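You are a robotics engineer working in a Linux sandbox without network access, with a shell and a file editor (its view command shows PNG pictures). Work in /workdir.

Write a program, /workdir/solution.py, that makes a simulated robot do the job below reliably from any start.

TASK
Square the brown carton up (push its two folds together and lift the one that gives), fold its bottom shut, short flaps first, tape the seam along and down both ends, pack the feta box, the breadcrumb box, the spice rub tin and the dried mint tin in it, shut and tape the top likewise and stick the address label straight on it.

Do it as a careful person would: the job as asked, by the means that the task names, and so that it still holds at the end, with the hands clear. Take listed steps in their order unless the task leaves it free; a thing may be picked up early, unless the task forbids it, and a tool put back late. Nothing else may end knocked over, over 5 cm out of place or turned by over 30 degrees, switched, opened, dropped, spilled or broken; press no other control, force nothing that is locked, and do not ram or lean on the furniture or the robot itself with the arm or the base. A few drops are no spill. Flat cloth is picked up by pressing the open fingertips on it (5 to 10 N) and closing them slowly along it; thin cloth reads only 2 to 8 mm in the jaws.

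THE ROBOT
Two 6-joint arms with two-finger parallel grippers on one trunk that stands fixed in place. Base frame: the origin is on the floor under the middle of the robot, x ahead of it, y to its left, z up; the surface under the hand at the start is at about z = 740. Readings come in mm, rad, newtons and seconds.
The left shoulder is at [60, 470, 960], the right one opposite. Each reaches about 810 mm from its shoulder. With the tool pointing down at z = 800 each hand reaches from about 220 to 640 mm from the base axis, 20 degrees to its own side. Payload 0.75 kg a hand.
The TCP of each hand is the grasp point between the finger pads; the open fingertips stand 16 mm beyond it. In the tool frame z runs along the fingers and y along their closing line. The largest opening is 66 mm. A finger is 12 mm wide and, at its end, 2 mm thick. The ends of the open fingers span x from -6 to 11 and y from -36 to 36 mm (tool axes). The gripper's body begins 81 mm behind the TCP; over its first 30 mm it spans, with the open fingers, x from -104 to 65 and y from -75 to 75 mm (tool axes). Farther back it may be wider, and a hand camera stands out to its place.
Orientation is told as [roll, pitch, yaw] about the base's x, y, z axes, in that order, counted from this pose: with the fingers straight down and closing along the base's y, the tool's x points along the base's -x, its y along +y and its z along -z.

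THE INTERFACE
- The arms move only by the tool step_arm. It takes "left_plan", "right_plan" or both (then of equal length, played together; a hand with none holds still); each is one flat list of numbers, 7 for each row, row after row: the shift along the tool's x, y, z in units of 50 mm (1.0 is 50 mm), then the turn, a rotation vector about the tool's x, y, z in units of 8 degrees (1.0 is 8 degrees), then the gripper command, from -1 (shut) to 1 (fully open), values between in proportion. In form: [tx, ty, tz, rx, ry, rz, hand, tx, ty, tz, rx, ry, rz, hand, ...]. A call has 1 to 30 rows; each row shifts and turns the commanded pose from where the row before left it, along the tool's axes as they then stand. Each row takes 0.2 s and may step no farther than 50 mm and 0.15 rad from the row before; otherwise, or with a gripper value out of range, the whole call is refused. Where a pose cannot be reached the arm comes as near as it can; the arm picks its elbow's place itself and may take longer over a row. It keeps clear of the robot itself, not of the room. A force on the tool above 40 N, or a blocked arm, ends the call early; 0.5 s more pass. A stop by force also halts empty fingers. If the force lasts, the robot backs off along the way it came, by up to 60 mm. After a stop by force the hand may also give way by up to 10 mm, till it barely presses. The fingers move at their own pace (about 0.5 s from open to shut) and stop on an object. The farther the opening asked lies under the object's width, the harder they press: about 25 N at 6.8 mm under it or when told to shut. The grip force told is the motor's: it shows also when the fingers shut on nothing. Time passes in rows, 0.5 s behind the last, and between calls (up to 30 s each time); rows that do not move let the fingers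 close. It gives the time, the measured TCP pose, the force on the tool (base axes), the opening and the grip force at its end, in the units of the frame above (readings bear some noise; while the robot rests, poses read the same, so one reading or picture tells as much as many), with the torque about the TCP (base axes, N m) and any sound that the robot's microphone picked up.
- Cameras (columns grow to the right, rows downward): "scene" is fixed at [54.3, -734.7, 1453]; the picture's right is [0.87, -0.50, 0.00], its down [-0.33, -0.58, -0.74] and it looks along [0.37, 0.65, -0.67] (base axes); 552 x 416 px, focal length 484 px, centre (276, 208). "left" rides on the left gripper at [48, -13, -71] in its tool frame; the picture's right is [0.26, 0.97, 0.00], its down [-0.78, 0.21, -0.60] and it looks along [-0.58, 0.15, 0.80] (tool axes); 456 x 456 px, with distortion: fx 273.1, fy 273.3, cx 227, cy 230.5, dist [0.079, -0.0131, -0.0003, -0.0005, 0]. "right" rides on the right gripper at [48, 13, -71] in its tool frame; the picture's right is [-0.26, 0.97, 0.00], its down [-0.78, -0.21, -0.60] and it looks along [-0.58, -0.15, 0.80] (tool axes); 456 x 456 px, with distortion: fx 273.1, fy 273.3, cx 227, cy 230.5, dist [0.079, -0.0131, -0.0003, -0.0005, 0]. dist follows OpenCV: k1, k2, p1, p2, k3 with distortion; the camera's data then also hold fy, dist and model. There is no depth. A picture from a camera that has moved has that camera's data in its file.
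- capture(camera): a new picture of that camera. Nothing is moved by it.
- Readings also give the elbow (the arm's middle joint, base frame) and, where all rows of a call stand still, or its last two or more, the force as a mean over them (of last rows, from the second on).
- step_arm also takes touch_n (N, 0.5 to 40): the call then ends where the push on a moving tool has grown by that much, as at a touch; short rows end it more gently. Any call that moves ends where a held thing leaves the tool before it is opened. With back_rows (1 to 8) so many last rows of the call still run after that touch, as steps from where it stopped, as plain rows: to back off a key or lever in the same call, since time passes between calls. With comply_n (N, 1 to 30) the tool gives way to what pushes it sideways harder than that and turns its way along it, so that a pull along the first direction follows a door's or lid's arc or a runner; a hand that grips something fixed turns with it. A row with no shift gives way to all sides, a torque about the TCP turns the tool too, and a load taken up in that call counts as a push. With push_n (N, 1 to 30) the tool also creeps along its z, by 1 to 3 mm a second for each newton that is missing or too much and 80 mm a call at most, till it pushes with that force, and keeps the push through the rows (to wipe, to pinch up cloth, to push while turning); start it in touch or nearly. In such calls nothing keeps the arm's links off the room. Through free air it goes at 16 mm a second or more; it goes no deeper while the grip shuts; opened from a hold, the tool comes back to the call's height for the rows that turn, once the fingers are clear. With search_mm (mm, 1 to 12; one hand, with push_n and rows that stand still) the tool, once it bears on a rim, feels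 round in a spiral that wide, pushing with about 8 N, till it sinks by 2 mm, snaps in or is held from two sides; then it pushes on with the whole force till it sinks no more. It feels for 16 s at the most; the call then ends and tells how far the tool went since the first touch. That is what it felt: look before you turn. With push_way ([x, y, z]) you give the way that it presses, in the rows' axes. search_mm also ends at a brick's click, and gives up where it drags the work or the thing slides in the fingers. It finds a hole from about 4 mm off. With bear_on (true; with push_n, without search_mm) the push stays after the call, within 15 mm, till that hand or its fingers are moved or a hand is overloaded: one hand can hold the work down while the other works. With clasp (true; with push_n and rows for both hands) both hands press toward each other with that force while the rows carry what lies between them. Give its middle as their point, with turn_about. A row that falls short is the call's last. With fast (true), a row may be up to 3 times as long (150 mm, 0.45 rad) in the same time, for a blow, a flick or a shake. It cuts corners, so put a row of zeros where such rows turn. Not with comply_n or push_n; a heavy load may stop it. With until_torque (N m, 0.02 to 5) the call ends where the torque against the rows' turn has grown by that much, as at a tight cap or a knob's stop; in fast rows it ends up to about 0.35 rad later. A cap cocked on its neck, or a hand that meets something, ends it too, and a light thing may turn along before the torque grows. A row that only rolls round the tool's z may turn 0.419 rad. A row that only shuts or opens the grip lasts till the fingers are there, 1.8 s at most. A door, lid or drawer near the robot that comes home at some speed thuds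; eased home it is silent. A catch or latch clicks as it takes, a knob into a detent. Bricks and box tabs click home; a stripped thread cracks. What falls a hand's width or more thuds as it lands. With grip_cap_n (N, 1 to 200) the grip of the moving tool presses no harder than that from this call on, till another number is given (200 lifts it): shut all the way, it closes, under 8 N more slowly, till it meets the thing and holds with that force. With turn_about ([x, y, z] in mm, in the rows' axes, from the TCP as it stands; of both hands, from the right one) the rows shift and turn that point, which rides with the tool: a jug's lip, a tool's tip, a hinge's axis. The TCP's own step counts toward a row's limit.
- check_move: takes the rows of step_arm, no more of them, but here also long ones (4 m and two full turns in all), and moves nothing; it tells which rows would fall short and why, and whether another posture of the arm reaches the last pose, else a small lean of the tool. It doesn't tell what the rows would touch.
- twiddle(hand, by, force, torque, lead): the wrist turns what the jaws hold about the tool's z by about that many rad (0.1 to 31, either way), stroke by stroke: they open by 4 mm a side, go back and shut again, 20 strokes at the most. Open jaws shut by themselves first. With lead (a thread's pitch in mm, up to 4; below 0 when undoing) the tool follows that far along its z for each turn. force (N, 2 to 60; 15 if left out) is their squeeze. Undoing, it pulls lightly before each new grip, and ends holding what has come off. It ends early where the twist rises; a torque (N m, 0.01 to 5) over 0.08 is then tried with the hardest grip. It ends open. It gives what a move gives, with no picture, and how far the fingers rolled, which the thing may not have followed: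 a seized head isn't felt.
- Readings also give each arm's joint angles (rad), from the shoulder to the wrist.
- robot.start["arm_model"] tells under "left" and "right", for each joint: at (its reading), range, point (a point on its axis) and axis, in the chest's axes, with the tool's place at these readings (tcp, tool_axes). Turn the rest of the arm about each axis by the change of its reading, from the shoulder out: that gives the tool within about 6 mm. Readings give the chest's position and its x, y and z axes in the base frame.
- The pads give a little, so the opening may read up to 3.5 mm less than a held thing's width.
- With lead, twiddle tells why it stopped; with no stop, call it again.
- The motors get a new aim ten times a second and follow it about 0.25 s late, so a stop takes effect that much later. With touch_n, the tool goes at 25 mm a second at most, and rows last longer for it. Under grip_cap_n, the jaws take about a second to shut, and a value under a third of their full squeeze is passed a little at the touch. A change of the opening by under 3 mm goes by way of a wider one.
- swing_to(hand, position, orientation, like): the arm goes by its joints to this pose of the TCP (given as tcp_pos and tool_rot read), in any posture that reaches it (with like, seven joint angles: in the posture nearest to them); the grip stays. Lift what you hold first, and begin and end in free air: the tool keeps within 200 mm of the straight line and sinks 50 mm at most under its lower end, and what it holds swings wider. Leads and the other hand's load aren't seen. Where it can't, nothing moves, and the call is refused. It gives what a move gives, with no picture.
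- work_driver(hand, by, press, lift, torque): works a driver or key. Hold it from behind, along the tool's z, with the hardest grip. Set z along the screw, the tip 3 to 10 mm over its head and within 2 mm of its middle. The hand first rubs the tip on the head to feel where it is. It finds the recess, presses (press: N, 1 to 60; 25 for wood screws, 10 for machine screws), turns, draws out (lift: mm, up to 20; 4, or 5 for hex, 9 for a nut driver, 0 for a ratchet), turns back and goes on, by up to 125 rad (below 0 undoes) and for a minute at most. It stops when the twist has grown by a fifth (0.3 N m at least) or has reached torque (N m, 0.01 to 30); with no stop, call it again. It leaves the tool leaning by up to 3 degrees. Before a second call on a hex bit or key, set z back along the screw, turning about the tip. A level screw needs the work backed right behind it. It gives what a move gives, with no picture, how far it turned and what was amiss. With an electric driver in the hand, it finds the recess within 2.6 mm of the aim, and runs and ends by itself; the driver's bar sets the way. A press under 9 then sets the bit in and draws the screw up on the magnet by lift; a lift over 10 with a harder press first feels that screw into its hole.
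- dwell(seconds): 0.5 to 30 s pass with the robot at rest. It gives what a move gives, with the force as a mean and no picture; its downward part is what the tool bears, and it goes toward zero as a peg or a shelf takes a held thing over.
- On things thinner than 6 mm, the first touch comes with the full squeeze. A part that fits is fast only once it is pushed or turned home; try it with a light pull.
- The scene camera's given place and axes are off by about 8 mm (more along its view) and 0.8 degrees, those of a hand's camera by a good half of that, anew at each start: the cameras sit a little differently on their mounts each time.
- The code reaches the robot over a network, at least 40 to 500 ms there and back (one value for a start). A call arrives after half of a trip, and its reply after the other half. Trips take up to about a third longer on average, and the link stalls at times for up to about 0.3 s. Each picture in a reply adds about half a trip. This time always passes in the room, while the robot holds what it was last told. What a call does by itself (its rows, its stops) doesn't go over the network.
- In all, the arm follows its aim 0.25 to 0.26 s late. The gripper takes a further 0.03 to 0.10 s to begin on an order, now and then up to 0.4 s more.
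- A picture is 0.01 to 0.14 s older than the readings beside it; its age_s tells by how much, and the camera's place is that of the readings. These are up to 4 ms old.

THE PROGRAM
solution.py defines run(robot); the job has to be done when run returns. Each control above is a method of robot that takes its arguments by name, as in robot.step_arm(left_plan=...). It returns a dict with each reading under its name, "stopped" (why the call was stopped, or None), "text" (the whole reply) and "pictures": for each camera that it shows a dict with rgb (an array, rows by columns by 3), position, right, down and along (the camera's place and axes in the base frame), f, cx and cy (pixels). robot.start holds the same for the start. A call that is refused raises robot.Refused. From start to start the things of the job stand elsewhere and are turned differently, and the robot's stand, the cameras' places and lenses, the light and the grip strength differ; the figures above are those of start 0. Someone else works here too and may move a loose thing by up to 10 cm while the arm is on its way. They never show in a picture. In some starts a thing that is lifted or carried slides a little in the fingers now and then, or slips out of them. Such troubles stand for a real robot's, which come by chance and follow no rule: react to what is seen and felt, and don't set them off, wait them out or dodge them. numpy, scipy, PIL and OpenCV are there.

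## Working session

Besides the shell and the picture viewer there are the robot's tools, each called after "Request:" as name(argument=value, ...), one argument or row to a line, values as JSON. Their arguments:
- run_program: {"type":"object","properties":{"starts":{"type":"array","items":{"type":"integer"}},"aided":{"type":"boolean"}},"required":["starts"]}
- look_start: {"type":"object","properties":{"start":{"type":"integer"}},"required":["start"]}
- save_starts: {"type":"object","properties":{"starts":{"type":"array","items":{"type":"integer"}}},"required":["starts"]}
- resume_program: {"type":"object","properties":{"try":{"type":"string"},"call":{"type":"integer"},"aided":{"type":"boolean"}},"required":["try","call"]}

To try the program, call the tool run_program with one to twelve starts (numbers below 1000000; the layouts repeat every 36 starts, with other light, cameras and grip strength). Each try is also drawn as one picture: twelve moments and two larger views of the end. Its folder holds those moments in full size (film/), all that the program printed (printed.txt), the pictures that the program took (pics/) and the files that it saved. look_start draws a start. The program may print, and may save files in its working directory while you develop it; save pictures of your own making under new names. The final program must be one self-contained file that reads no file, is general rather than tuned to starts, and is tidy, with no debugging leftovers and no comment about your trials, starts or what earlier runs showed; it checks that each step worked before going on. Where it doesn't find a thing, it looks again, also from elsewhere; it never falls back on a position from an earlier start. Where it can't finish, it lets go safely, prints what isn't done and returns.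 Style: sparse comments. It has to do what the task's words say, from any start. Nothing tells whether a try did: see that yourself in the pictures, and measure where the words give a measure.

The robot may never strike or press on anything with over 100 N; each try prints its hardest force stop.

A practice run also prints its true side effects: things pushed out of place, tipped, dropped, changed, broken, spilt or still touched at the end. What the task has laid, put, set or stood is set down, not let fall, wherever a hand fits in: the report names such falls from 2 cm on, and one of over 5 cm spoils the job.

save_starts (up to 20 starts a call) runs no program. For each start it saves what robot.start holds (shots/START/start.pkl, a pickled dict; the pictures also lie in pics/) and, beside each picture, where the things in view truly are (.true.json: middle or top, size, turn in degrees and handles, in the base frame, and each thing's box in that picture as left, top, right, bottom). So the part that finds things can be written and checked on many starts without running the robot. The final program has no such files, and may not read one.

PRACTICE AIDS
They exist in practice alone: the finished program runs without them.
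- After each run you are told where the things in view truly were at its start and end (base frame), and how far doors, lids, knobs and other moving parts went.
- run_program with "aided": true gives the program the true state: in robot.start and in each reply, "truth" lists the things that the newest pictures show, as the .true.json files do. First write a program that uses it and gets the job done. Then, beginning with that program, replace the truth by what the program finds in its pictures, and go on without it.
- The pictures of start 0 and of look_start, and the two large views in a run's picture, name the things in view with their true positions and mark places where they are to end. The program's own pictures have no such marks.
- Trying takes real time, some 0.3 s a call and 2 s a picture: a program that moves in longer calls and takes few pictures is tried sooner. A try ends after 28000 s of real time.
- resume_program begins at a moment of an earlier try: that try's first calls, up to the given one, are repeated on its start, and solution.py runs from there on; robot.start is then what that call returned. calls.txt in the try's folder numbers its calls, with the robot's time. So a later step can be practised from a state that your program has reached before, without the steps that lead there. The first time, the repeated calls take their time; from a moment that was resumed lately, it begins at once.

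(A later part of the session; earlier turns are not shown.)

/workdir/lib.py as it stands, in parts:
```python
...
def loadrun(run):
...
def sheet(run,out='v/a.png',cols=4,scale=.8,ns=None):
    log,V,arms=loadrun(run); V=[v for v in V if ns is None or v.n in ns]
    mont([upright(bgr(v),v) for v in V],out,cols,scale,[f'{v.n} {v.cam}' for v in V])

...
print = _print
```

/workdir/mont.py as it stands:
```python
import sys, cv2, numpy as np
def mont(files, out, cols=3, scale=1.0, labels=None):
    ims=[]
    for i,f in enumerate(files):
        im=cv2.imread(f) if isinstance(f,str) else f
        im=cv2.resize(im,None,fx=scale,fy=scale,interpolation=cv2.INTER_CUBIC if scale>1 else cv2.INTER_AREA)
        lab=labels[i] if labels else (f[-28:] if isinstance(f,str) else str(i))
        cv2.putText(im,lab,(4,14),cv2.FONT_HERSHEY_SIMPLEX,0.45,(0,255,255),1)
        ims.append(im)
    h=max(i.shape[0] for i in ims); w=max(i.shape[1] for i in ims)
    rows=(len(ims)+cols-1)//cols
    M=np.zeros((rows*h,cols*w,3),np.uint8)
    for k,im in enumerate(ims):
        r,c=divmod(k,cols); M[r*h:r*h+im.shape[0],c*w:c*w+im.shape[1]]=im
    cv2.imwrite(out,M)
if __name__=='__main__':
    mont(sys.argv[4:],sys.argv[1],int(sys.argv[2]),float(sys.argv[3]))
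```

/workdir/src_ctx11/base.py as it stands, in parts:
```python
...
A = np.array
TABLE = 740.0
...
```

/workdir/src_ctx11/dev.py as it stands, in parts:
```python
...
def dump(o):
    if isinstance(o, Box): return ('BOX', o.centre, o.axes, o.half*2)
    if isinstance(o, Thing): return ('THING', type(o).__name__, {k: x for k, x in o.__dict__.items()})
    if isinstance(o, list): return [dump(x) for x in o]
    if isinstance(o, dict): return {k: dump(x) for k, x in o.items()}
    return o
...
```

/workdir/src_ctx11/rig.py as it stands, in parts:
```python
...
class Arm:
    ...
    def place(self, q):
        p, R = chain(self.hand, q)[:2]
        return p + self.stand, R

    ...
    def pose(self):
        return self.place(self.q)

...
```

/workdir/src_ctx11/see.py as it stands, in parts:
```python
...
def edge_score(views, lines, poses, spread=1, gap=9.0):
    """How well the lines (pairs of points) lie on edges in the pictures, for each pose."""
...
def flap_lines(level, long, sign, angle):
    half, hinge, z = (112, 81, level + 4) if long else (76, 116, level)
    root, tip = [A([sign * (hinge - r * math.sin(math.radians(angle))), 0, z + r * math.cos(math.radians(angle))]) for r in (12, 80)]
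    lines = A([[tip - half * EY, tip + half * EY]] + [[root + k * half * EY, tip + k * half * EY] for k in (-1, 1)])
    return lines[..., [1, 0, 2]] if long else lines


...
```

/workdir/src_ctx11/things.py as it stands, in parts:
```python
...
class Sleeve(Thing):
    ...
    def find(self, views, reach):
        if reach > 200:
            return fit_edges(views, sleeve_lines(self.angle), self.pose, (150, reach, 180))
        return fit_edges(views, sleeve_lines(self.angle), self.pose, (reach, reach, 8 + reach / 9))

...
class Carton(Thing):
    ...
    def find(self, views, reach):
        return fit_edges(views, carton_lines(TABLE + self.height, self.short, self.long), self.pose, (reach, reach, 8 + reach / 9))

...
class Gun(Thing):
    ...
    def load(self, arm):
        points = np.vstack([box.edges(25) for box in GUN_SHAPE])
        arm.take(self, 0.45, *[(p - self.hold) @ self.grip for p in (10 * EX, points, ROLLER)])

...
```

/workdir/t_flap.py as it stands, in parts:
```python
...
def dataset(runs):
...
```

```bash
cd /workdir; cat src/things.py; cat lib.py
```

```text
class Thing:
    """Something on the table. Its pose is x, y and the heading of its length; e and n are its level axes."""
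    sure, period, height, half = 0.5, 360, 30.0, 50.0

    def __init__(self, name, pose):
        self.name, self.moved = name, 0.0
        self.place(pose)

    def place(self, pose):
        self.pose = A(pose, float)
        self.centre, self.turn = A([pose[0], pose[1], TABLE]), float(pose[2])
        self.e, self.n, self.axes = heading(self.turn), heading(self.turn + 90), rot(EZ, self.turn)

    def at(self, x, y, z):
        return self.centre + self.axes @ A([x, y, z])

    def solids(self, *spans):
        return [box.moved(self.at(0, 0, 0), self.axes) for box in spans]

    def sight(self, views, reach):
        """Takes the pose from the views if they show the thing within reach."""
        pose, score = self.find(views, reach)
        if score > self.sure:
            turn = wrap(pose[2] - self.turn, self.period)
            self.moved = math.dist(pose[:2], self.pose[:2]) + abs(math.radians(turn)) * self.half
            self.place([pose[0], pose[1], self.turn + turn])
        return score > self.sure


class Sleeve(Thing):
    """The carton before it stands up. x runs from the left fold to the right one, from its middle when flat."""
    sure, half = 0.17, 150.0

    def __init__(self, pose, angle=0.0):
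        super().__init__('carton', pose)
        self.angle = angle

    @property
    def height(self):
        return 10 + 160 * math.sin(math.radians(self.angle))

    def boxes(self):
        shift = 160 * math.cos(math.radians(self.angle))
        return self.solids(span((min(-198, shift - 198), max(40, shift + 38)), (-131, 131), (0, self.height)))

    def find(self, views, reach):
        if reach > 200:
            return fit_edges(views, sleeve_lines(self.angle), self.pose, (150, reach, 180))
        return fit_edges(views, sleeve_lines(self.angle), self.pose, (reach, reach, 8 + reach / 9))

    def gauge(self, views):
        """Finds how far the walls stand up, and where; returns how well that fits."""
        fits = {a: Sleeve(self.pose, a).find(views, 240 if len(views) > 3 and not a else 150) for a in (0, 18, 40, 65, 90)}
        rough = max(fits, key=lambda a: fits[a][1])
        fits = {a: Sleeve(fits[rough][0], a).find(views, 36) for a in range(rough - 12, rough + 13, 6) if 0 <= a <= 96}
        angle = max(fits, key=lambda a: fits[a][1])
        angle = 90 if angle > 80 and 90 in fits else angle
        if fits[angle][1] > self.sure:
            self.angle = angle
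            self.place(fits[angle][0])
        return fits[angle][1]


RIM = {'bottom': 177.5, 'top': 100.5}
LID = 8.0
SPREAD = -52.0


class Carton(Thing):
    """x runs along the seam to the right, y across it, z up from the creases of the upper short flaps."""
    sure, period, half = 0.19, 180, 120.0

    def __init__(self, pose, side, short=0.0, long=0.0):
        super().__init__('carton', pose)
        self.side, self.height, self.short, self.long = side, RIM[side], [short] * 2, [long] * 2

    def at(self, x, y, z):
        return super().at(x, y, z + self.height)

    def block(self, above):
        return self.solids(span((-119, 119), (-84, 84), (-self.height, above)))

    def walls(self):
        walls = self.solids(*[span((-118, 118), (80 * k, 84 * k), (-self.height, 4)) for k in (-1, 1)],
                            *[span((115 * k, 119 * k), (-80, 80), (-self.height, 0)) for k in (-1, 1)])
        flap = span((-2, 2), (-80, 80), (0, 81))
        return walls + [flap.moved(self.at(117 * k, 0, 0), self.axes @ rot(EY, -k * a)) for k, a in zip((-1, 1), self.short)]

    def long_flaps(self):
        flap = span((-117, 117), (-2, 2), (0, 81))
        return [flap.moved(self.at(0, 82 * k, 4), self.axes @ rot(EX, k * a)) for k, a in zip((-1, 1), self.long)]

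    def boxes(self):
        return self.walls() + self.long_flaps()

    def find(self, views, reach):
        return fit_edges(views, carton_lines(TABLE + self.height, self.short, self.long), self.pose, (reach, reach, 8 + reach / 9))

    def flap_angle(self, views, long, sign):
        """90 if the flap doesn't stand out."""
        shut = (self.long if long else self.short)[sign > 0] > 75
        angles = np.arange((30 if shut else -90) if long else -30, 61, 3)
        scores = [edge_score(views, flap_lines(TABLE + self.height, long, sign, a), self.pose[None], 3)[0] for a in angles]
        return float(angles[np.argmax(scores)]) if max(scores) > (0.26 if shut else 0.1 if long else 0.2) else 90.0

    def gauge(self, views):
        """Finds how the flaps stand, and the carton; returns how well that fits."""
        pose, score = self.find(views, 120)
        for short, long in ((0, 0), (0, SPREAD), (90, 0), (90, SPREAD), (90, 52), (90, 90)) if score < 0.24 else ():
            pose, score = max((pose, score), Carton(self.pose, self.side, short, long).find(views, 120), key=lambda fit: fit[1])
        if score > self.sure:
            self.place(pose)
            self.short, self.long = ([self.flap_angle(views, long, sign) for sign in (-1, 1)] for long in (False, True))
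        return score


class Item(Thing):
    """One of the goods; floor is the level that it stands on."""

    def __init__(self, name, colour, size):
        super().__init__(name, (400, 130, 0))
        self.colour, self.size, self.round, self.floor = colour, A(size, float), size[0] == size[1], BOARD
        self.period, self.half = 180, 0.0 if self.round else size[0] / 2

    @property
    def foot(self):
        return self.centre + EZ * (self.floor - TABLE)

    def boxes(self):
        return [Box(self.foot + EZ * self.size[2] / 2, self.axes, self.size)]

    def find(self, views, reach):
        a, b, height = self.size
        shape = [prism((-a / 2, a / 2), (-b / 2, b / 2), (self.floor, self.floor + height), self.round)]
        turns = [self.turn] if self.round else [self.turn, self.turn + 60, self.turn - 60]
        guesses = [(x, y, turn) for x, y in patches(views, self.colour, self.floor + 0.7 * height, self.pose, reach) for turn in turns]
        return fit_colour(views, self.colour, shape, [self.pose] + guesses, 0 if self.round else 12)

    def headings(self):
        return [self.turn + k for k in (range(0, 360, 30) if self.round else (0, 180))]

    def hold(self, foot, toward, grip, height=0.0, force=0.0):
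        """The hand's stop for the item at foot; grip is its lean and how far ahead of the middle it holds."""
        return Stop(foot + EZ * (self.size[2] - 2 + height) + heading(toward) * grip[1], lean(grip[0], heading(toward)), None, -EZ * force)

    def way(self, foot, toward, grip, height=90):
        return [self.hold(foot, toward, grip, z)._replace(grip=1.0) for z in (height, 0)]


BOARD = 748.0
GOODS = [('feta box', 'blue', (85, 52, 36)), ('breadcrumb box', 'yellow', (90, 50, 40)),
         ('spice rub tin', 'red', (54, 54, 38)), ('dried mint tin', 'green', (50, 50, 42))]
ROLLER = A([141.0, -47.5, 0.0])
GUN_HOLD = A([-42.0, -16.5, -7.0])
GUN_GRIP = tool_axes([math.sin(math.radians(40)), 0, -math.cos(math.radians(40))], y=-EY)
GUN_PLAY = 0.002
GUN_SHAPE = [span((-18, 89), (-43, 63), (-29, 29)), span((-153, -18), (-28, -5), (-17, 17)), span((89, 153), (-60, -5), (-29, 29))]
GUN_RED = [prism((-153, -24), (-26.7, -6.3), (751, 787)), prism((-2, 73), (-27.5, 47.5), (795, 796), True)]


class Gun(Thing):
    """x runs from the handle to the roller, z through the roll; hold and grip are the hand's pose on it."""
    sure, half = 0.62, 100.0

    def __init__(self, pose=(450, -540, 0)):
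        super().__init__('tape gun', pose)
        self.hold, self.grip, self.home = GUN_HOLD, GUN_GRIP, None

    def at(self, x, y, z):
        return super().at(x, y, z + 29)

    def boxes(self):
        return self.solids(*GUN_SHAPE)

    def find(self, views, reach):
        hubs = patches(views, 'red', 797, self.pose, reach + 40)
        guesses = [(*(hub - rot(EZ, turn)[:2, :2] @ (35.5, 10)), turn) for hub in hubs for turn in range(-180, 180, 20)]
        return fit_colour(views, 'red', GUN_RED, [self.pose] + guesses, 6)

    def over(self, height, force=0.0):
        return Stop(self.at(*self.hold) + EZ * height, self.axes @ self.grip, None, -EZ * force)

    def skewed(self, angle):
        """The gun turned about the place where it is held."""
        gun = Gun((*(self.at(*self.hold) - rot(EZ, self.turn + angle) @ self.hold)[:2], self.turn + angle))
        gun.hold, gun.grip = self.hold, self.grip
        return gun

    def correct(self, shift, droop):
        """Takes in that the roller lies so far along z, and that the nose has sunk by the angle."""
        back = rot(EY, -droop)
        self.hold, self.grip = ROLLER + back @ (self.hold - ROLLER - EZ * shift), back @ self.grip

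    def load(self, arm):
        points = np.vstack([box.edges(25) for box in GUN_SHAPE])
        arm.take(self, 0.45, *[(p - self.hold) @ self.grip for p in (10 * EX, points, ROLLER)])

    def on(self, box, x, z, tilt, along=0.0, up=0.0):
        """The roller at x, z over the lid, the handle tilted ahead, pushing along the run and up."""
        ahead, g = -box.e, math.radians(tilt)
        down, side = -EZ * math.cos(g) - ahead * math.sin(g), np.cross(EZ, ahead)
        axes, push = np.column_stack([down, np.cross(side, down), side]), ahead * along + EZ * up
        twist = GUN_PLAY * np.cross(ROLLER - self.hold, push @ axes)[2]
        return Stop(box.at(x, 0, LID + z) + axes @ (self.hold - ROLLER), axes @ rot(EZ, twist) @ self.grip, None, push)

    def run(self, box, *points):
        return [self.on(box, *point) for point in points]


class Label(Thing):
    """It lies on its feeder, with the end that points to the robot standing out."""
    period = 180

    def __init__(self, pose=(590, 80, 0), height=75.0):
        super().__init__('address label', pose)
        self.height = height

    def boxes(self):
        return self.solids(span((-33, 85), (-60, 60), (0, 75)))

    def find(self, views, reach):
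        level = TABLE + self.height
        guesses = [(x, y, self.turn + k) for x, y in patches(views, 'white', level, self.pose, reach) for k in (0, 60, -60)]
        return fit_colour(views, 'white', [prism((-57, 57), (-38, 38), (level,))], guesses)


def leaflet_boxes(views):
    """The leaflet that leans behind the work, if it shows."""
    strip = [[A([(x, k * (210 + more), TABLE + 1.39 * max(x, 0)) for x in (-more, 70) for k in (-1, 1)]) for more in (0, 16)]]
    pose, score = fit_colour(views, 'white', strip, [(x, y, 0) for x in (630, 680, 730) for y in (-150, -270, -390)], 6)
    sheet = span((0, 10), (-215, 215), (0, 330))
    return [sheet.moved(A([*pose[:2], TABLE]), rot(EZ, pose[2]) @ rot(EY, 36))] if score > 0.3 else []


def lookouts(rig, thing):
    """Takes the free hands to one place after another from which they see the thing."""
    near, far = sorted(rig.arms.values(), key=lambda arm: math.dist(shoulder(arm.hand), thing.centre))
    looks = [(near, 0, 0, 0), (far, 0, 0, 0), (near, 50, 0, 0), (near, -50, 0, 0),
             (near, 0, 0, 150), (near, 0, 0, -150), (near, 0, 120, 0), (far, 25, -100, 0)]
    for arm, swing, x, y in looks:
        target = thing.centre + A([x, y, thing.height])
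        toward = bearing(target - shoulder(arm.hand)) + swing
        options = [(k, toward + h, 0) for k in (12, 20, 4, 27, 34, 41, 48, -4) for h in (0, 20, -20)]
        if arm.load is None:
            with contextlib.suppress(NoRoom):
                point_camera(rig, arm, target, min(440, 260 + 1.4 * thing.half), options)
                yield arm


def locate(rig, thing, views=(), reach=120.0):
    """Finds the thing in the views, or else in more of them from elsewhere."""
    views, more = list(views), lookouts(rig, thing)
    while not (views and thing.sight(views, reach)):
        arm = next(more, None)
        if arm is None:
            raise Failed(f'the {thing.name} is not in sight')
        views.append(rig.look(arm))
        reach += 25 * (len(views) > 2)
    rig.world[thing.name] = thing.boxes()


def inspect(rig, *states):
    """Looks at the carton from two sides at least; returns the one of these states that it is in, and the views."""
    rig.world['carton'] = states[0].boxes()
    views, more = [], lookouts(rig, states[0])
    for arms in itertools.chain([set(itertools.islice(more, 2))], ([arm] for arm in more)):
        views += [rig.look(arm) for arm in rig.arms.values() if arm in arms]
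        scores = [state.gauge(views) for state in states]
        best = states[np.argmax(scores)]
        if len(views) > 1 and max(scores) > best.sure and best.sight(views, 12):
            rig.world['carton'] = best.boxes()
            return best, views
    raise Failed('the carton is not in sight')


def confirm(rig, thing, arm, slack):
    """A last look before the hand closes in."""
    if thing.sight([rig.look(arm)], 130):
        rig.world[thing.name] = thing.boxes()
        if thing.moved > slack:
            raise Failed(f'the {thing.name} has been moved')
    elif thing.name not in rig.hidden:
        back_off(rig)
        locate(rig, thing)
        if thing.moved < 15:
            rig.hidden.add(thing.name)
        raise Failed(f'the {thing.name} did not show from close by')


def survey(rig):
    """Finds the carton, the goods, the tape gun and the label."""
    views = calibrate(rig)
    sleeve, goods, gun, label = Sleeve((440, -250, -90)), [Item(*data) for data in GOODS], Gun(), Label()
    for target, toward in (((640, -300), 15), ((440, -300), 25), ((440, -560), -10)):
        options = [(k, toward + h, 0) for k in (0, 10, 20) for h in (0, 20, -20)]
        point_camera(rig, rig.right, A([*target, TABLE]), 370, options, 0.335)
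        views.append(rig.look(rig.right))
    rig.world['leaflet'] = leaflet_boxes(views)
    for thing, reach in [(item, 280) for item in goods] + [(label, 220), (gun, 260), (sleeve, 240)]:
        locate(rig, thing, views, reach)
    middle = np.mean([item.centre for item in goods], 0)
    rig.world['board'] = [span((-112, 112), (-112, 112), (0, 8)).moved(middle, goods[0].axes)]
    return sleeve, goods, gun, label
import os, pickle, sys
for f in 'base cam body rig calib see things square carry fold tape pack label main dev'.split():
    if os.path.exists(f'/workdir/src/{f}.py'): exec(compile(open(f'/workdir/src/{f}.py').read(),f'/workdir/src/{f}.py','exec'))
from mont import mont
np.set_printoptions(suppress=True, linewidth=170, precision=2)
import glob
def rundir(run): return sorted(glob.glob(f'/workdir/runs/{run}*'))[0]
def mkarm(d):
    a=Arm.__new__(Arm); a.stand=np.zeros(3); a.tip=TIP; a.__dict__.update(d); return a
def loadrun(run):
    L=pickle.load(open(rundir(run)+'/log.pkl','rb')); V=[]; last=L['log'][-1][4]
    arms={h:mkarm(last[h]) for h in SIDE}
    for e in L['views']:
        v=View.__new__(View); v.__dict__.update(e['view']); v.n=e['n']; v.who=e.get('who'); v.cam=e['cam']; v.truth={t['name']:t for t in e['truth'] or []}; v.arms={h:mkarm(e['arms'][h]) for h in SIDE}
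        for h in SIDE: v.arms[h].offset=arms[h].offset; v.arms[h].stand=arms[h].stand
        if v.cam!='scene': v.arm=arms[v.cam]; v.p,v.R=v.arm.camera(v.shot)
        V.append(v)
    return L['log'],V,arms
def bgr(v): return cv2.cvtColor(v.rgb,cv2.COLOR_RGB2BGR)
def draw(im,v,P,col=(0,255,0),closed=True,k=1):
    P=A(P,float); Q=np.vstack([np.linspace(a,b,8) for a,b in zip(P,np.roll(P,-1,0))][:None if closed else -1])
    if (((Q-v.p)@v.R[:,2])<10).any(): return
    cv2.polylines(im,[(((v.project(Q)+.5)*k-.5)*16).astype(np.int32)],False,col,1,cv2.LINE_AA,4)
def outline(t):
    s=A(t['size']); c=A(t['centre'])
    if 'tin' in t['name']: a=np.linspace(0,2*np.pi,24); P=np.column_stack([np.cos(a)*s[0]/2,np.sin(a)*s[0]/2,np.full(24,s[2]/2)])
    else: P=A([[-1,-1,1],[1,-1,1],[1,1,1],[-1,1,1]])*s/2
    return P@rot(EZ,t['yaw']).T+c
def flat_outline(T):
    t=T['brown carton']; return A([[-115,-131,10],[275,-131,10],[275,131,10],[-115,131,10]])@rot(EZ,t['yaw']).T+t['centre']
def upright(im,v): return im if v.cam=='scene' else cv2.rotate(im,cv2.ROTATE_180)
def sheet(run,out='v/a.png',cols=4,scale=.8,ns=None):
    log,V,arms=loadrun(run); V=[v for v in V if ns is None or v.n in ns]
    mont([upright(bgr(v),v) for v in V],out,cols,scale,[f'{v.n} {v.cam}' for v in V])

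def zoom(run,point,ns=None,out='v/a.png',cols=4,k=3,w=60,h=45,cam='scene'):
    log,V,arms=loadrun(run); ims=[]; names=[]
    for v in V:
        if v.cam==cam and (ns is None or v.n in ns):
            u=v.project(point).astype(int); im=np.pad(bgr(v),((200,200),(200,200),(0,0)))[u[1]+200-h:u[1]+200+h,u[0]+200-w:u[0]+200+w]
            ims.append(cv2.resize(im,None,fx=k,fy=k,interpolation=cv2.INTER_CUBIC)); names.append(str(v.n))
    mont(ims,out,cols,1,names)
def true_sleeve(v, last={}):
    T=v.truth; t=T.get('brown carton')
    if t: return A([*(A(t['centre'])+79*heading(t['yaw']))[:2],t['yaw']])
def over(v,lines,pose,col=(0,255,0),im=None):
    im=bgr(v) if im is None else im
    for l in placed_at(A(lines,float),pose): draw(im,v,l,col,False)
    return im
print = _print
```

```bash
cd /workdir; cat src/see.py; python3 -c "
from lib import *
sheet('065_start25',ns=[278,280,282,284,286,288,297,304],cols=4,scale=.8)"
```

```text
def point_camera(rig, arm, target, distance, options, slant=0.24):
    """Gets the target into the picture, clear of the fingers, from the first good (lean, heading, roll)."""
    sight = camera_frame(arm.hand)[0] + unit([-slant, -0.25 * slant * SIDE[arm.hand], 0.96]) * distance
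    poses = {(k, h, roll): lean(k, heading(h), roll) for k, h, roll in options}
    ways = {option: [Stop(target - R @ sight, R, 1.0)] * 2 for option, R in poses.items()}
    rig.travel(arm, rig.choose(arm, ways, (), enough=12)[1], 1.0, speed=42, rest=1)


def placed_at(points, poses):
    """The points, turned and shifted by each of the poses (x, y, degrees)."""
    poses = np.asarray(poses, float)
    poses = poses.reshape(poses.shape[:-1] + (1,) * (points.ndim - 1) + (3,))
    c, s = np.cos(np.radians(poses[..., 2])), np.sin(np.radians(poses[..., 2]))
    x, y, z = np.moveaxis(points, -1, 0)
    return np.stack(np.broadcast_arrays(poses[..., 0] + c * x - s * y, poses[..., 1] + s * x + c * y, z), -1)


def pose_grid(pose, reach, step):
    lines = [c + np.arange(-(r // s), r // s + 1) * s for c, r, s in zip(pose, reach, step)]
    return np.stack(np.meshgrid(*lines), -1).reshape(-1, 3)


def climb(score, pose, step, rounds):
    """The best pose nearby and its score, by ever smaller steps."""
    step = A(step, float)
    for _ in range(rounds):
        for _ in range(12):
            poses = np.vstack([pose, pose_grid(pose, step, step + (step == 0))])
            scores = score(poses)
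            pose = poses[scores.argmax()]
            if scores.argmax() == 0:
                break
        step /= 2
    return pose, scores.max()


@functools.lru_cache(16)
def edge_maps(view, spread):
    """How much more than its surroundings each pixel looks like an edge, for eight directions."""
    light = np.log(cv2.GaussianBlur(view.rgb.astype(np.float32), (0, 0), 0.9) + 12)
    gx, gy = cv2.Sobel(light, -1, 1, 0) / 8, cv2.Sobel(light, -1, 0, 1) / 8
    steps = [np.linalg.norm(gy * math.cos(a) - gx * math.sin(a), axis=2) for a in np.arange(8) * math.pi / 8]
    free = cv2.erode(finger_mask(view), np.ones((9 + spread,) * 2), borderValue=0) > 0
    maps = []
    for across, along in zip(steps, steps[4:] + steps[:4]):
        edge = np.maximum(across - 0.7 * along, 0)
        edge = cv2.dilate(edge / (edge + 0.035), np.ones((spread, spread)))
        maps.append((edge - cv2.blur(edge, (25 + 2 * spread,) * 2)) * free)
    return A(maps)


def edge_score(views, lines, poses, spread=1, gap=9.0):
    """How well the lines (pairs of points) lie on edges in the pictures, for each pose."""
    pieces = [np.linspace(a, b, 2 + int(np.linalg.norm(b - a) / gap)) for a, b in lines]
    first = np.concatenate([np.arange(len(p)) < len(p) - 1 for p in pieces]).nonzero()[0]
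    P, total, seen = placed_at(np.vstack(pieces), poses), 0.0, 0.0
    for view in views:
        uv = view.project(P)
        (du, dv), (u, v) = np.moveaxis(uv[:, first + 1] - uv[:, first], -1, 0), np.moveaxis(uv[:, first + 1] + uv[:, first], -1, 0) / 2
        way = np.round(np.arctan2(dv, du) * 8 / math.pi) % 8
        found = map_coordinates(edge_maps(view, spread), [way, v, u], order=int(spread == 1))
        total, seen = total + found.sum(1), seen + (found != 0).sum(1)
    return total / np.maximum(seen, len(first) * min(0.8 * len(views), 1 + 0.3 * len(views)))


def fit_edges(views, lines, guess, reach):
    """The pose within reach of the guess at which the lines fit best, and its score."""
    size = max(4, round(max(reach[:2]) / 16))
    poses = pose_grid(guess, reach, (size, size, size / 2))
    coarse = np.concatenate([edge_score(views, lines, part, size | 1, 22) for part in np.array_split(poses, 1 + len(poses) // 3000)])
    best, fits = guess, []
    for _ in range(7):
        coarse[(np.abs(poses - best) <= A([2, 2, 1]) * size * bool(fits)).all(1)] = -1
        best = climb(lambda p: edge_score(views, lines, p, 3), best, (3, 3, 1.5), 1)[0]
        fits.append(climb(lambda p: edge_score(views, lines, p), best, (1.5, 1.5, 0.8), 3))
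        best = poses[coarse.argmax()]
    return max(fits, key=lambda fit: fit[1] - 0.03 * math.dist(fit[0][:2], guess[:2]) / max(150, *reach[:2]))


def sleeve_lines(angle):
    """The edges that show while the lying carton's walls stand at the angle."""
    rise = 160 * A([math.cos(math.radians(angle)), 0, math.sin(math.radians(angle))])
    left, foot = A([-196, 0, TABLE + 6]), A([36, 0, TABLE + 6])
    top, right = left + rise + 2 * EZ, foot + rise + EZ
    rims = [(left, top), (top, right)] + [(foot, right)] * (angle > 20)
    lines = [[a + unit(b - a) * 4 + 130.5 * k * EY, b - unit(b - a) * 4 + 130.5 * k * EY] for a, b in rims for k in (-1, 1)]
    lines += [[p - 48 * EY, p + 48 * EY] for p in [left, right] + [top] * (angle > 20) + [foot - 5 * EZ] * (angle > 60)]
    slots = [left + 3 * EX, right - 3 * EX, top + 4 * EX, top - unit(rise) * 2]
    return A(lines + [[p + 55 * k * EY, p + 126 * k * EY] for p in slots for k in (-1, 1)])


def flap_lines(level, long, sign, angle):
    half, hinge, z = (112, 81, level + 4) if long else (76, 116, level)
    root, tip = [A([sign * (hinge - r * math.sin(math.radians(angle))), 0, z + r * math.cos(math.radians(angle))]) for r in (12, 80)]
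    lines = A([[tip - half * EY, tip + half * EY]] + [[root + k * half * EY, tip + k * half * EY] for k in (-1, 1)])
    return lines[..., [1, 0, 2]] if long else lines


def carton_lines(z, short, long):
    """The edges of the standing carton that show from above: its rim at level z, its flaps at these angles."""
    lines = [[(118 * i, 83 * j, z - 90), (118 * i, 83 * j, z - 4)] for i in (-1, 1) for j in (-1, 1)]
    for sign, a, b in zip((-1, 1), short, long):
        lines += list(flap_lines(z, False, sign, a)) if a < 75 else [[(117 * sign, -80, z + 5), (117 * sign, 80, z + 5)]]
        lines += list(flap_lines(z, True, sign, b)) if b < 75 else []
        lines += [] if -20 < b < 30 else [[(-114, 82.5 * sign, z + 6), (114, 82.5 * sign, z + 6)]]
    return A(lines)


@functools.lru_cache(64)
def tint(view, colour):
    """1 where the picture has the colour, -1 where it hasn't, 0 behind the fingers or in glare."""
    rgb = cv2.blur(view.rgb, (3, 3))
    hue, sat, val = cv2.split(cv2.cvtColor(rgb, cv2.COLOR_RGB2HSV).astype(int))
    chroma = np.ptp(rgb, axis=2)
    wood = np.median(np.r_[hue[(hue > 12) & (hue < 20) & (sat > 70) & (val > 100)], [16] * 3000])
    mask = {'blue': (hue > 98) & (hue < 125) & (chroma > 16) & ((sat > 45) | (val > 130)),
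            'yellow': (hue > wood + 2) & (hue < 33) & (chroma > 55) & (sat > 90),
            'red': ((hue < 8) | (hue > 170)) & (chroma > 35) & (sat > 70),
            'green': (hue > 33) & (hue < 88) & (chroma > 14),
            'white': (val > 150) & (sat < 72)}[colour].astype(np.uint8)
    mask = cv2.morphologyEx(cv2.morphologyEx(mask, cv2.MORPH_OPEN, np.ones((3, 3))), cv2.MORPH_CLOSE, np.ones((7, 7)))
    for patch in cv2.findContours(mask, cv2.RETR_EXTERNAL, cv2.CHAIN_APPROX_SIMPLE)[0]:
        hull = cv2.convexHull(patch)
        if colour != 'white' and cv2.contourArea(patch) > 0.6 * cv2.contourArea(hull):
            cv2.fillConvexPoly(mask, hull, 1)
    known = (cv2.erode(finger_mask(view), np.ones((5, 5))) > 0) & ((val < 240) | (sat > 90))
    return np.where(mask > 0, 1.0, -1.0 * known)


def patches(views, colour, level, near, reach):
    """Places on the level where patches of the colour lie, the largest first."""
    found = []
    for view in views:
        _, _, stats, middles = cv2.connectedComponentsWithStats((tint(view, colour) > 0).astype(np.uint8))
        for pixels, middle in zip(stats[1:, 4], middles[1:]):
            P = view.on_level(middle, level)[0]
            area = pixels * (np.linalg.norm(P - view.p) / view.f[0]) ** 2
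            if 500 < area < 16000 and (np.abs(P[:2] - near[:2]) < reach).all():
                found.append((-area, *P[:2]))
    places = []
    for _, x, y in sorted(found):
        if all(math.hypot(x - a, y - b) > 22 for a, b in places):
            places.append((x, y))
    return places[:8]


def covered(view, sums, solid, poses):
    """The sum over the solid's outline of the map whose running row sums are given."""
    uv = view.project(placed_at(solid, poses))
    ring = uv[:, cv2.convexHull(uv[0].astype(np.float32), returnPoints=False)[:, 0]]
    step, n = np.roll(ring, -1, 1) - ring, 240 // ring.shape[1]
    u, v = np.moveaxis(ring[:, :, None] + step[:, :, None] * (np.arange(n)[:, None] + 0.5) / n, -1, 0)
    return (map_coordinates(sums, [v + 1, u + 0.5], order=1, mode='nearest').mean(2) * step[..., 1]).sum(1)


def prism(x, y, z, round_off=False):
    """Points round a block or an upright cylinder, and round a wider one."""
    a = np.radians(np.arange(0, 360, 20))
    ring = np.column_stack([np.cos(a), np.sin(a)]) if round_off else A([(1, 1), (1, -1), (-1, -1), (-1, 1)])
    middle, half = np.mean([x, y], 1), np.ptp([x, y], axis=1) / 2
    return [A([(*p, level) for p in middle + ring * (half + more) for level in z]) for more in (0, 9)]


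def fit_colour(views, colour, prisms, guesses, turn=12.0):
    """The pose at which the prisms best cover the colour and nothing else; and how well, up to 1."""
    maps = {view: [np.pad(m, 1).cumsum(1) for m in (tint(view, colour), np.abs(tint(view, colour)))] for view in views}

    def scorer(pose):
        terms = []
        for inner, outer in prisms:
            areas, outline = {}, placed_at(outer, pose)
            for view in views:
                if ((outline - view.p) @ view.R[:, 2]).min() > 25:
                    area = cv2.contourArea(cv2.convexHull(view.project(outline).astype(np.float32)))
                    known = covered(view, maps[view][1], outer, [pose])[0]
                    if known > 0.28 * area:
                        areas[view] = 0.3 * area + 0.7 * known
            terms += [(view, inner, outer, area * len(areas) * len(prisms)) for view, area in areas.items()]
        return lambda poses: sum(((2 * covered(view, maps[view][0], inner, poses) - covered(view, maps[view][0], outer, poses)) / share
                                  for view, inner, outer, share in terms), np.zeros(len(poses)))

    rough = [climb(scorer(guess), guess, (8, 8, turn), 2)[0] for guess in map(A, guesses)]
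    if not rough:
        return None, 0.0
    best = max(rough, key=lambda pose: scorer(pose)([pose])[0])
    return climb(scorer(best), best, (2, 2, turn / 4), 4)
```

View /workdir/v/a.png

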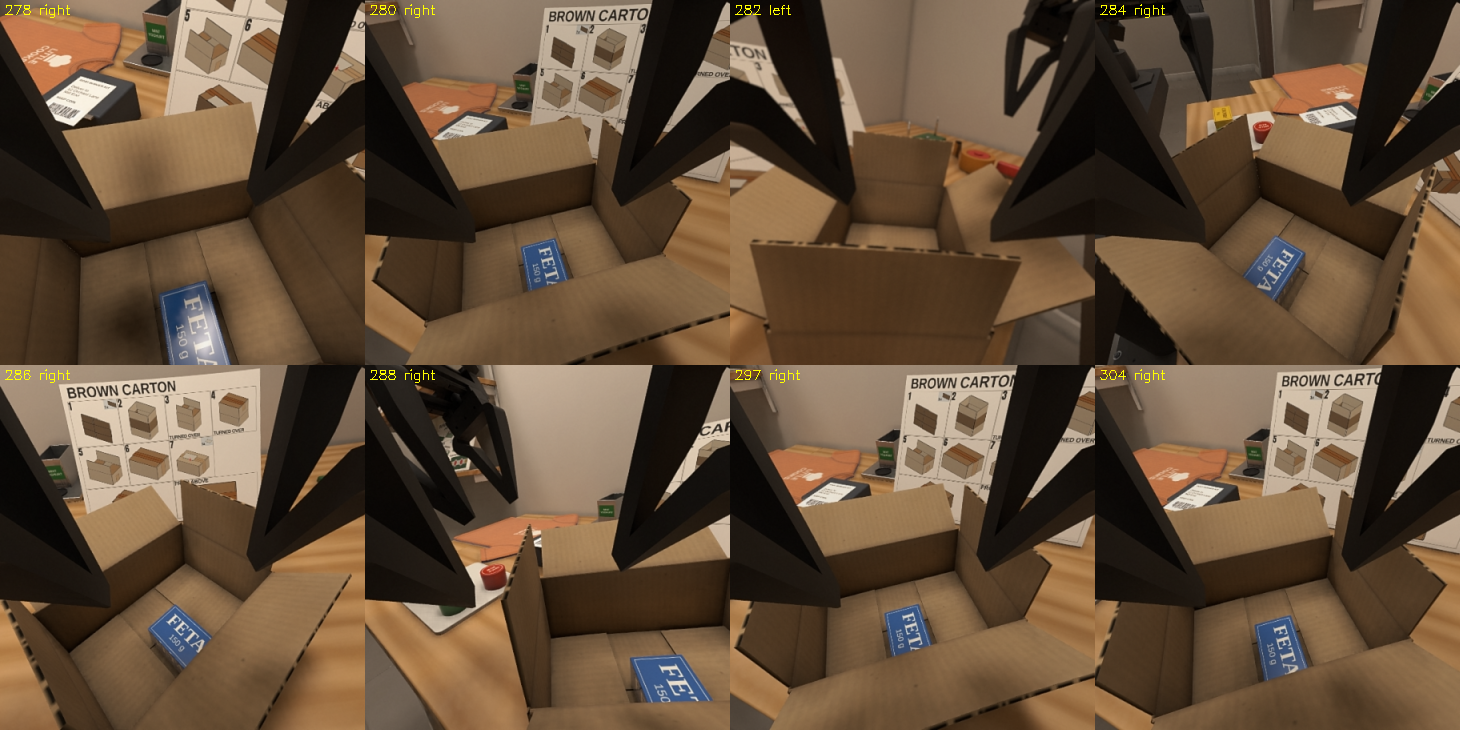

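```bash
cd /workdir; cat src/fold.py; awk '$1>=400' runs/065_start11/notes.txt | head -60
```

```text
def flap_point(angle, radius, off):
    """Inward and upward from the crease to a point outside a flap that is folded in by the angle; and the way to push."""
    s, c = math.sin(math.radians(angle)), math.cos(math.radians(angle))
    return radius * s - off * c, radius * c + off * s, (c, -s)


def fold_short_flaps(rig, box):
    """Leaves the left hand pinning the left flap, and the carton with it."""
    left, right = rig.left, rig.right

    def fold(side, R, angle, off=4.0, force=0.0):
        inward, up, _ = flap_point(angle, np.interp(angle, [0, 100], [55, 38]), off)
        return at(box.at(side * (115 - inward), 28 + 4 * side, up), R, SHUT, -EZ * force, UNDER)

    tools = {}
    for arm, side, options in ((left, -1, [(k, h, 0) for k in (58, 64) for h in (0, 10, -10, 20, -20, -30)]),
                               (right, 1, [(k, h, 30) for k in (44, 38) for h in (156, 168, 144)])):
        poses = {(k, h, r): lean(k, heading(box.turn + h), r) for k, h, r in options}
        pick, q = rig.choose(arm, {o: [fold(side, R, 0, 35), fold(side, R, 50), fold(side, R, 110)] for o, R in poses.items()})
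        tools[side] = poses[pick]
        rig.travel(arm, q, SHUT)
    rig.both([tuple(fold(s, tools[s], 0, 16) for s in (-1, 1))], 15)
    rig.settle(left, right, tolerance=2.0)
    rig.both([tuple(fold(s, tools[s], a) for s in (-1, 1)) for a in range(0, 101, 10)], 10)
    rig.go(left, fold(-1, tools[-1], 110, force=15), speed=4)
    rig.go(right, *[fold(1, tools[1], a, 7) for a in (85, 70, 55)], fold(1, tools[1], 55, 30), speed=12)


def crease_short_flap(rig, box, side):
    """Holds the flap far down for a while, so that it stays flat."""
    right = rig.right

    def press(roll, angle, off=6.0, force=0.0):
        inward, up, (a, b) = flap_point(angle, np.interp(angle, [100, 155], [40, 31]), off)
        R = lean(np.interp(angle, [100, 155], [24, 13]), -side * box.e, roll)
        return at(box.at(side * (115 - inward), 0, up), R, SHUT, (EZ * b - side * box.e * a) * force, MID)

    ways = {roll: [press(roll, 55, 25), press(roll, 100), press(roll, 155)] for roll in (45, -45, 135, -135)}
    roll, q = rig.choose(right, ways, ('carton', 'table'), enough=7)
    rig.travel(right, q, SHUT, but=['carton'])
    rig.settle(right, tolerance=2.0)
    rig.go(right, *[press(roll, a, force=5) for a in range(55, 156, 10)], speed=10)
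    rig.call('dwell', seconds=7)
    rig.go(right, *[press(roll, a, 8) for a in range(145, 70, -10)], speed=8)
    rig.go(right, right.here()._replace(p=right.target[0] + EZ * 70))


def unpin(rig, box):
    p, R = rig.left.target
    rig.go(rig.left, Stop(p + EZ * 14, R), Stop(p + EZ * 45 - box.e * 10, R), Stop(p + EZ * 60 - box.e * 80, R), speed=12)


def back_left_wall(rig, box):
    left = rig.left
    ways = {(k, h, roll): [at(box.at(-118.5 - gap, 0, -22), lean(k, heading(box.turn + h), roll), SHUT, tip=MID)
                           for gap in (45, 12, 1)] for roll in (0, -90) for k in (90, 82, 74) for h in (0, -15, -30, -45)}
    pick, q = rig.choose(left, ways, ('carton', 'arm'))
    rig.travel(left, q, SHUT, but=['carton'])
    rig.go(left, ways[pick][1])
    rig.settle(left, tolerance=2.0)
    rig.go(left, ways[pick][2], speed=6)


def long_flap_stop(box, side, R, angle, off=0.0, force=None):
    outside = np.interp(angle, [-60, 0, 90], [10, 5, 3.5]) + off
    inward, up, (a, b) = flap_point(angle, np.interp(angle, [-60, 0, 90], [80, 68, 58]), outside)
    force = np.interp(angle, [-50, 0, 25, 90], [1, 2, 5, 5]) if force is None else force
    return at(box.at(-50 - 4 * side, side * (80 - inward), up + 4.3), R, SHUT, (EZ * b - side * box.n * a) * force, A([6, 0, 15.5]))


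def reach_long_flap(rig, box, side, start):
    """Takes a hand to the outside of its flap; returns the tool's axes."""
    arm = rig.left if side > 0 else rig.right
    options = [(k, h) for k in (56, 62, 68) for h in (-14, -4, -24, -34, 4)] if side > 0 else [(48, 163), (42, 150)]
    ways = {}
    for k, h in options:
        R = lean(k, heading(box.turn + h))
        ready = long_flap_stop(box, side, R, start, 22, 0)
        ways[k, h] = [ready._replace(p=ready.p + EZ * 45), ready] + [long_flap_stop(box, side, R, a) for a in (start, 45, 90)]
    pick, q = rig.choose(arm, ways, ('carton', 'flaps', 'table', 'arm'))
    rig.travel(arm, q, SHUT, but=['carton'])
    rig.go(arm, ways[pick][1])
    rig.settle(arm, tolerance=2.0)
    return ways[pick][1].R


def fold_long_flaps(rig, box):
    """Both at once, so that the carton stays where it is."""
    rig.world['flaps'] = box.long_flaps() + box.block(LID)
    try:
        front, back = [reach_long_flap(rig, box, side, start) for side, start in zip((-1, 1), box.long)]
    finally:
        del rig.world['flaps']

    def pair(angles, *args):
        return long_flap_stop(box, 1, back, angles[1], *args), long_flap_stop(box, -1, front, angles[0], *args)

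    rig.both([pair(np.maximum(box.long, a)) for a in np.linspace(min(box.long), 30, 7)], 10)
    if max(abs(arm.miss @ box.n) for arm in (rig.left, rig.right)) > 18:
        rig.both([pair(box.long, 22, 0)], 10)
        raise Failed('the long flaps are stuck')
    rig.both([pair(np.maximum(box.long, a)) for a in np.linspace(38, 90, 7)], 10)
    rig.call('dwell', seconds=5)
    rig.both([pair((a, a), 5, 0) for a in range(88, 40, -9)], 9)
    rig.both([tuple(Stop(arm.target[0] + EZ * 40 + box.e * s, arm.target[1]) for arm, s in ((rig.left, -20), (rig.right, 90)))])
    box.long = [52.0] * 2


def flatten_short_flaps(rig, box):
    rig.world['carton'], rig.world['flaps'] = box.block(85), box.long_flaps()
    try:
        fold_short_flaps(rig, box)
        crease_short_flap(rig, box, 1)
        unpin(rig, box)
        back_left_wall(rig, box)
        crease_short_flap(rig, box, -1)
        withdraw(rig, rig.left, -box.e * 30)
    finally:
        del rig.world['flaps']
    box.short = [90.0] * 2


def fold_flaps(rig, box):
    for _ in range(4):
        if max(box.long) < 30:
            with recovering(rig):
                flatten_short_flaps(rig, box)
            inspect(rig, box)
        if min(box.short) > 75 or max(box.long) >= 30:
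            with recovering(rig):
                fold_long_flaps(rig, box)
            inspect(rig, box)
            if min(box.long) > 30:
                return
    raise Failed(f'the {box.side} flaps do not fold')


def spread_long_flaps(rig, box):
    """Bends both long flaps outward, to let a hand in."""
    def stop(side, R, angle, off=0.0, force=0.0):
        inward, up, (a, b) = flap_point(angle, np.interp(angle, [-85, 0], [58, 64]), -4 - off)
        return at(box.at(-40 - 4 * side, side * (80 - inward), up + 4.3), R, SHUT, (side * box.n * a - EZ * b) * force, MID)

    rig.world['carton'] = box.walls()
    tools = {}
    for arm, side, options in ((rig.left, 1, [(k, h) for k in (46, 52, 58, 40) for h in (0, 10, -10, 20, -20)]),
                               (rig.right, -1, [(k, h) for k in (20, 30, 10) for h in (180, 160, 135, 90)])):
        ways = {}
        for k, h in options:
            R = lean(k, heading(box.turn + h))
            ready = stop(side, R, 0, 18)
            ways[k, h] = [ready._replace(p=ready.p + EZ * 50), ready] + [stop(side, R, a) for a in (0, -45, -90)]
        pick, q = rig.choose(arm, ways, ('arm',))
        tools[side] = ways[pick][1].R
        rig.travel(arm, q, SHUT)

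    def pair(*args):
        return tuple(stop(side, tools[side], *args) for side in (1, -1))

    rig.both([pair(0, 18)], 15)
    rig.settle(rig.left, rig.right, tolerance=2.0)
    rig.both([pair(a, 0, 4) for a in range(0, -91, -18)], 10)
    rig.call('dwell', seconds=6)
    rig.both([pair(a, 6) for a in (-75, -60, -45)], 9)
    rig.both([tuple(Stop(arm.target[0] + EZ * 70, arm.target[1]) for arm in (rig.left, rig.right))])
    box.long = [SPREAD] * 2


def open_wide(rig, box):
    for _ in range(3):
        with recovering(rig):
            spread_long_flaps(rig, box)
        inspect(rig, box)
        if max(box.long) < -35:
            return
    raise Failed('the long flaps do not stay out of the way')
D0@33/50s
Trouble: the carton did not show from close by
D1@113/249s
D2@130/286s
D3@177/394s
D4@231/523s
D5@263/595s
401 see dried mint tin 1 0.88 [ 424. -187.   37.] mv=2 err=5,4,-0.0
405 see carton 2 0.36 [ 383. -218.  -52.] mv=0 err=3,4,0.1 [0.0, 0.0] [-51.0, -60.0] -50 -55 0 1
D6@406/810s
437 see carton 2 0.32 [ 382. -218.  -51.] mv=0 err=2,4,0.6 [15.0, 90.0] [-51.0, -60.0] -50 -55 86 85
468 see carton 2 0.32 [ 383. -217.  -51.] mv=1 err=3,3,0.3 [15.0, 90.0] [-51.0, -60.0] -50 -55 87 88
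499 see carton 2 0.32 [ 384. -217.  -50.] mv=0 err=3,4,0.4 [15.0, 90.0] [-51.0, -60.0] -50 -55 88 88
530 see carton 2 0.32 [ 384. -217.  -50.] mv=0 err=3,4,0.4 [15.0, 90.0] [-51.0, -60.0] -50 -55 88 88
530 FAILED the top flaps do not fold ['fold', 'fold_flaps']
530 back_off
```

```bash
cd /workdir; python3 -c "
from lib import *
log,V,arms=loadrun('065_start11')
print([(v.n,v.cam,v.who) for v in V if v.n>=400 and v.n<460])
sheet('065_start11',ns=[v.n for v in V if 395<=v.n<450][:12],cols=4,scale=.75)"
```

```text
[(401, 'right', ['put_in']), (404, 'left', ['inspect']), (405, 'right', ['inspect']), (406, 'scene', ['scene']), (436, 'left', ['inspect']), (437, 'right', ['inspect'])]
```

View /workdir/v/a.png

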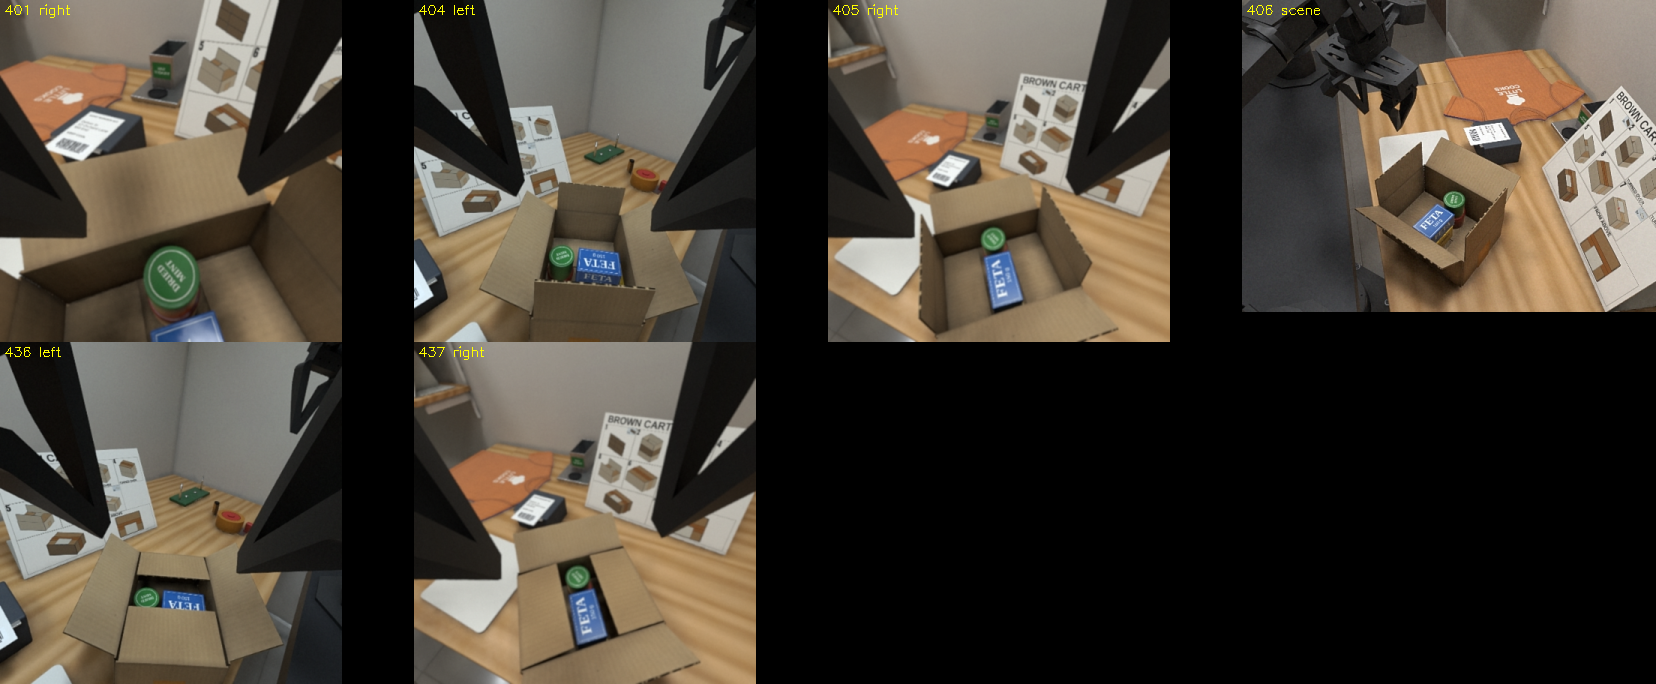

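```bash
cd /workdir; cat t_flap.py; ls runs | tail -30
```

```text
from lib import *
import re
def dataset(runs):
  for d in runs:
    run=os.path.basename(d); log,V,arms=loadrun(run); d4=None
    for line in open(d+'/notes.txt'):
        if line.startswith('D4@'): d4=True
        m=re.match(r'(\d+) see carton (\d) (\S+) \[(.*?)\] mv=\S+ err=\S+ (\[.*?\]) (\[.*?\]) (.*)',line)
        if m and int(m[2])>1:
            n=int(m[1]); views=[v for v in V if v.n<=n and v.cam!='scene'][-int(m[2]):]; t=[int(x) for x in m[7].split()]
            if len(t)<4: continue
            back,front,left,right=t
            yield run,n,views,Carton([float(x) for x in m[4].split()],'top' if d4 else 'bottom'),[left,right],[back,front] if d4 else [front,back]
if __name__=='__main__':
  rows=[]
  for run,n,views,box,short,long in dataset(sorted(glob.glob('runs/063_*'))+sorted(glob.glob('runs/061_*'))):
    if n>545: continue
    box.short,box.long=short,long; box.place(box.find(views,12)[0])
    for lg,ang in ((False,short),(True,long)):
        for sign,t in zip((-1,1),ang):
            angles=np.arange(-90 if lg else -30,61,3)
            S=A([[edge_score(vs, flap_lines(TABLE+box.height,lg,sign,a), box.pose[None],3)[0] for a in angles] for vs in (views,views[:1],views[1:2])])
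            near=np.abs(angles-t)<9
            rows.append((run,n,box.side,lg,sign,t,S[0][near].max() if near.any() else np.nan,S[0][~near].max(),angles[~near][S[0][~near].argmax()]))
  import collections
  G=collections.defaultdict(list)
  for r in rows: G[r[2],r[3],r[4],int(round(r[5]/45))].append(r)
  for k in sorted(G):
    g=G[k]; tr=A([r[6] for r in g]); fa=A([r[7] for r in g]); print(k,len(g),'true',np.sort(tr)[[0,1,len(g)//2]],'false',np.sort(fa)[[-1,-2,len(g)//2]],g[fa.argmax()][8],'margin',np.nanmin(tr-fa).round(2) if k[3]<2 else '')
059_start33
059_start34
059_start5
059_start7
060_start11
060_start16
060_start25
060_start29
060_start3
060_start7
061_start11
061_start16
061_start25
061_start29
061_start3
061_start7
062_start0
063_start11
063_start16
063_start25
063_start29
063_start3
063_start7
064_start3
065_start11
065_start16
065_start18
065_start2
065_start25
065_start26
```

```bash
cd /workdir; cat > t_flap2.py <<'E'
from t_flap import *
rows=[]
for run,n,views,box,short,long in dataset(sorted(glob.glob('runs/065_*'))+sorted(glob.glob('runs/063_*'))+sorted(glob.glob('runs/061_*'))):
    if n>545 and '063' in run: continue
    box.short,box.long=short,long; box.place(box.find(views,12)[0])
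    for lg,ang in ((False,short),(True,long)):
        for sign,t in zip((-1,1),ang):
            angles=np.arange(-90,91,3)
            S=A([[edge_score(vs, flap_lines(TABLE+box.height,lg,sign,a), box.pose[None],3)[0] for a in angles] for vs in (views,views[:1],views[1:2])])
            rows.append(dict(run=run,n=n,side=box.side,lg=lg,sign=sign,t=t,S=S,long=long,short=short))
pickle.dump(rows,open('flaprows.pkl','wb')); print(len(rows))
E
time python3 t_flap2.py
cat > t_flap3.py <<'E'
import pickle,numpy as np,collections
np.set_printoptions(suppress=True,precision=2,linewidth=170)
rows=pickle.load(open('flaprows.pkl','rb')); angles=np.arange(-90,91,3)
G=collections.defaultdict(list)
for r in rows:
    if r['lg'] or max(r['long'])>30: continue
    S=r['S']; st=(angles>=-30)&(angles<=60); fl=angles>=81
    G[r['side'],r['sign'],r['t']>75].append((S[0][st].max(),S[1:].min(0)[st].max(),S[0][fl].max(),S[0][st].max()-S[0][fl].max()))
for k in sorted(G):
    g=np.array(G[k]); print(k,len(g),'min',g.min(0),'med',np.median(g,0),'max',g.max(0))
E
python3 t_flap3.py
```

```text
552
('bottom', -1, False) 15 min [0.29 0.24 0.05 0.12] med [0.37 0.32 0.09 0.28] max [0.45 0.37 0.19 0.35]
('bottom', -1, True) 19 min [ 0.06  0.03  0.01 -0.21] med [ 0.17  0.09  0.3  -0.14] max [0.23 0.22 0.4  0.08]
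('bottom', 1, False) 15 min [0.29 0.23 0.   0.27] med [0.33 0.31 0.03 0.3 ] max [0.38 0.36 0.08 0.33]
('bottom', 1, True) 19 min [ 0.07  0.   -0.   -0.25] med [ 0.12  0.09  0.32 -0.16] max [0.2  0.16 0.38 0.07]
('top', -1, False) 40 min [0.27 0.22 0.07 0.15] med [0.39 0.35 0.13 0.26] max [0.47 0.43 0.18 0.36]
('top', -1, True) 10 min [ 0.18  0.07  0.31 -0.26] med [ 0.23  0.18  0.43 -0.16] max [0.34 0.24 0.45 0.02]
('top', 1, False) 40 min [0.29 0.24 0.02 0.16] med [0.44 0.43 0.13 0.31] max [0.46 0.46 0.17 0.35]
('top', 1, True) 10 min [ 0.1  -0.04  0.42 -0.33] med [ 0.14  0.01  0.43 -0.29] max [ 0.17  0.04  0.45 -0.26]
real	1m15.113s
user	1m13.152s
sys	0m1.082s
```

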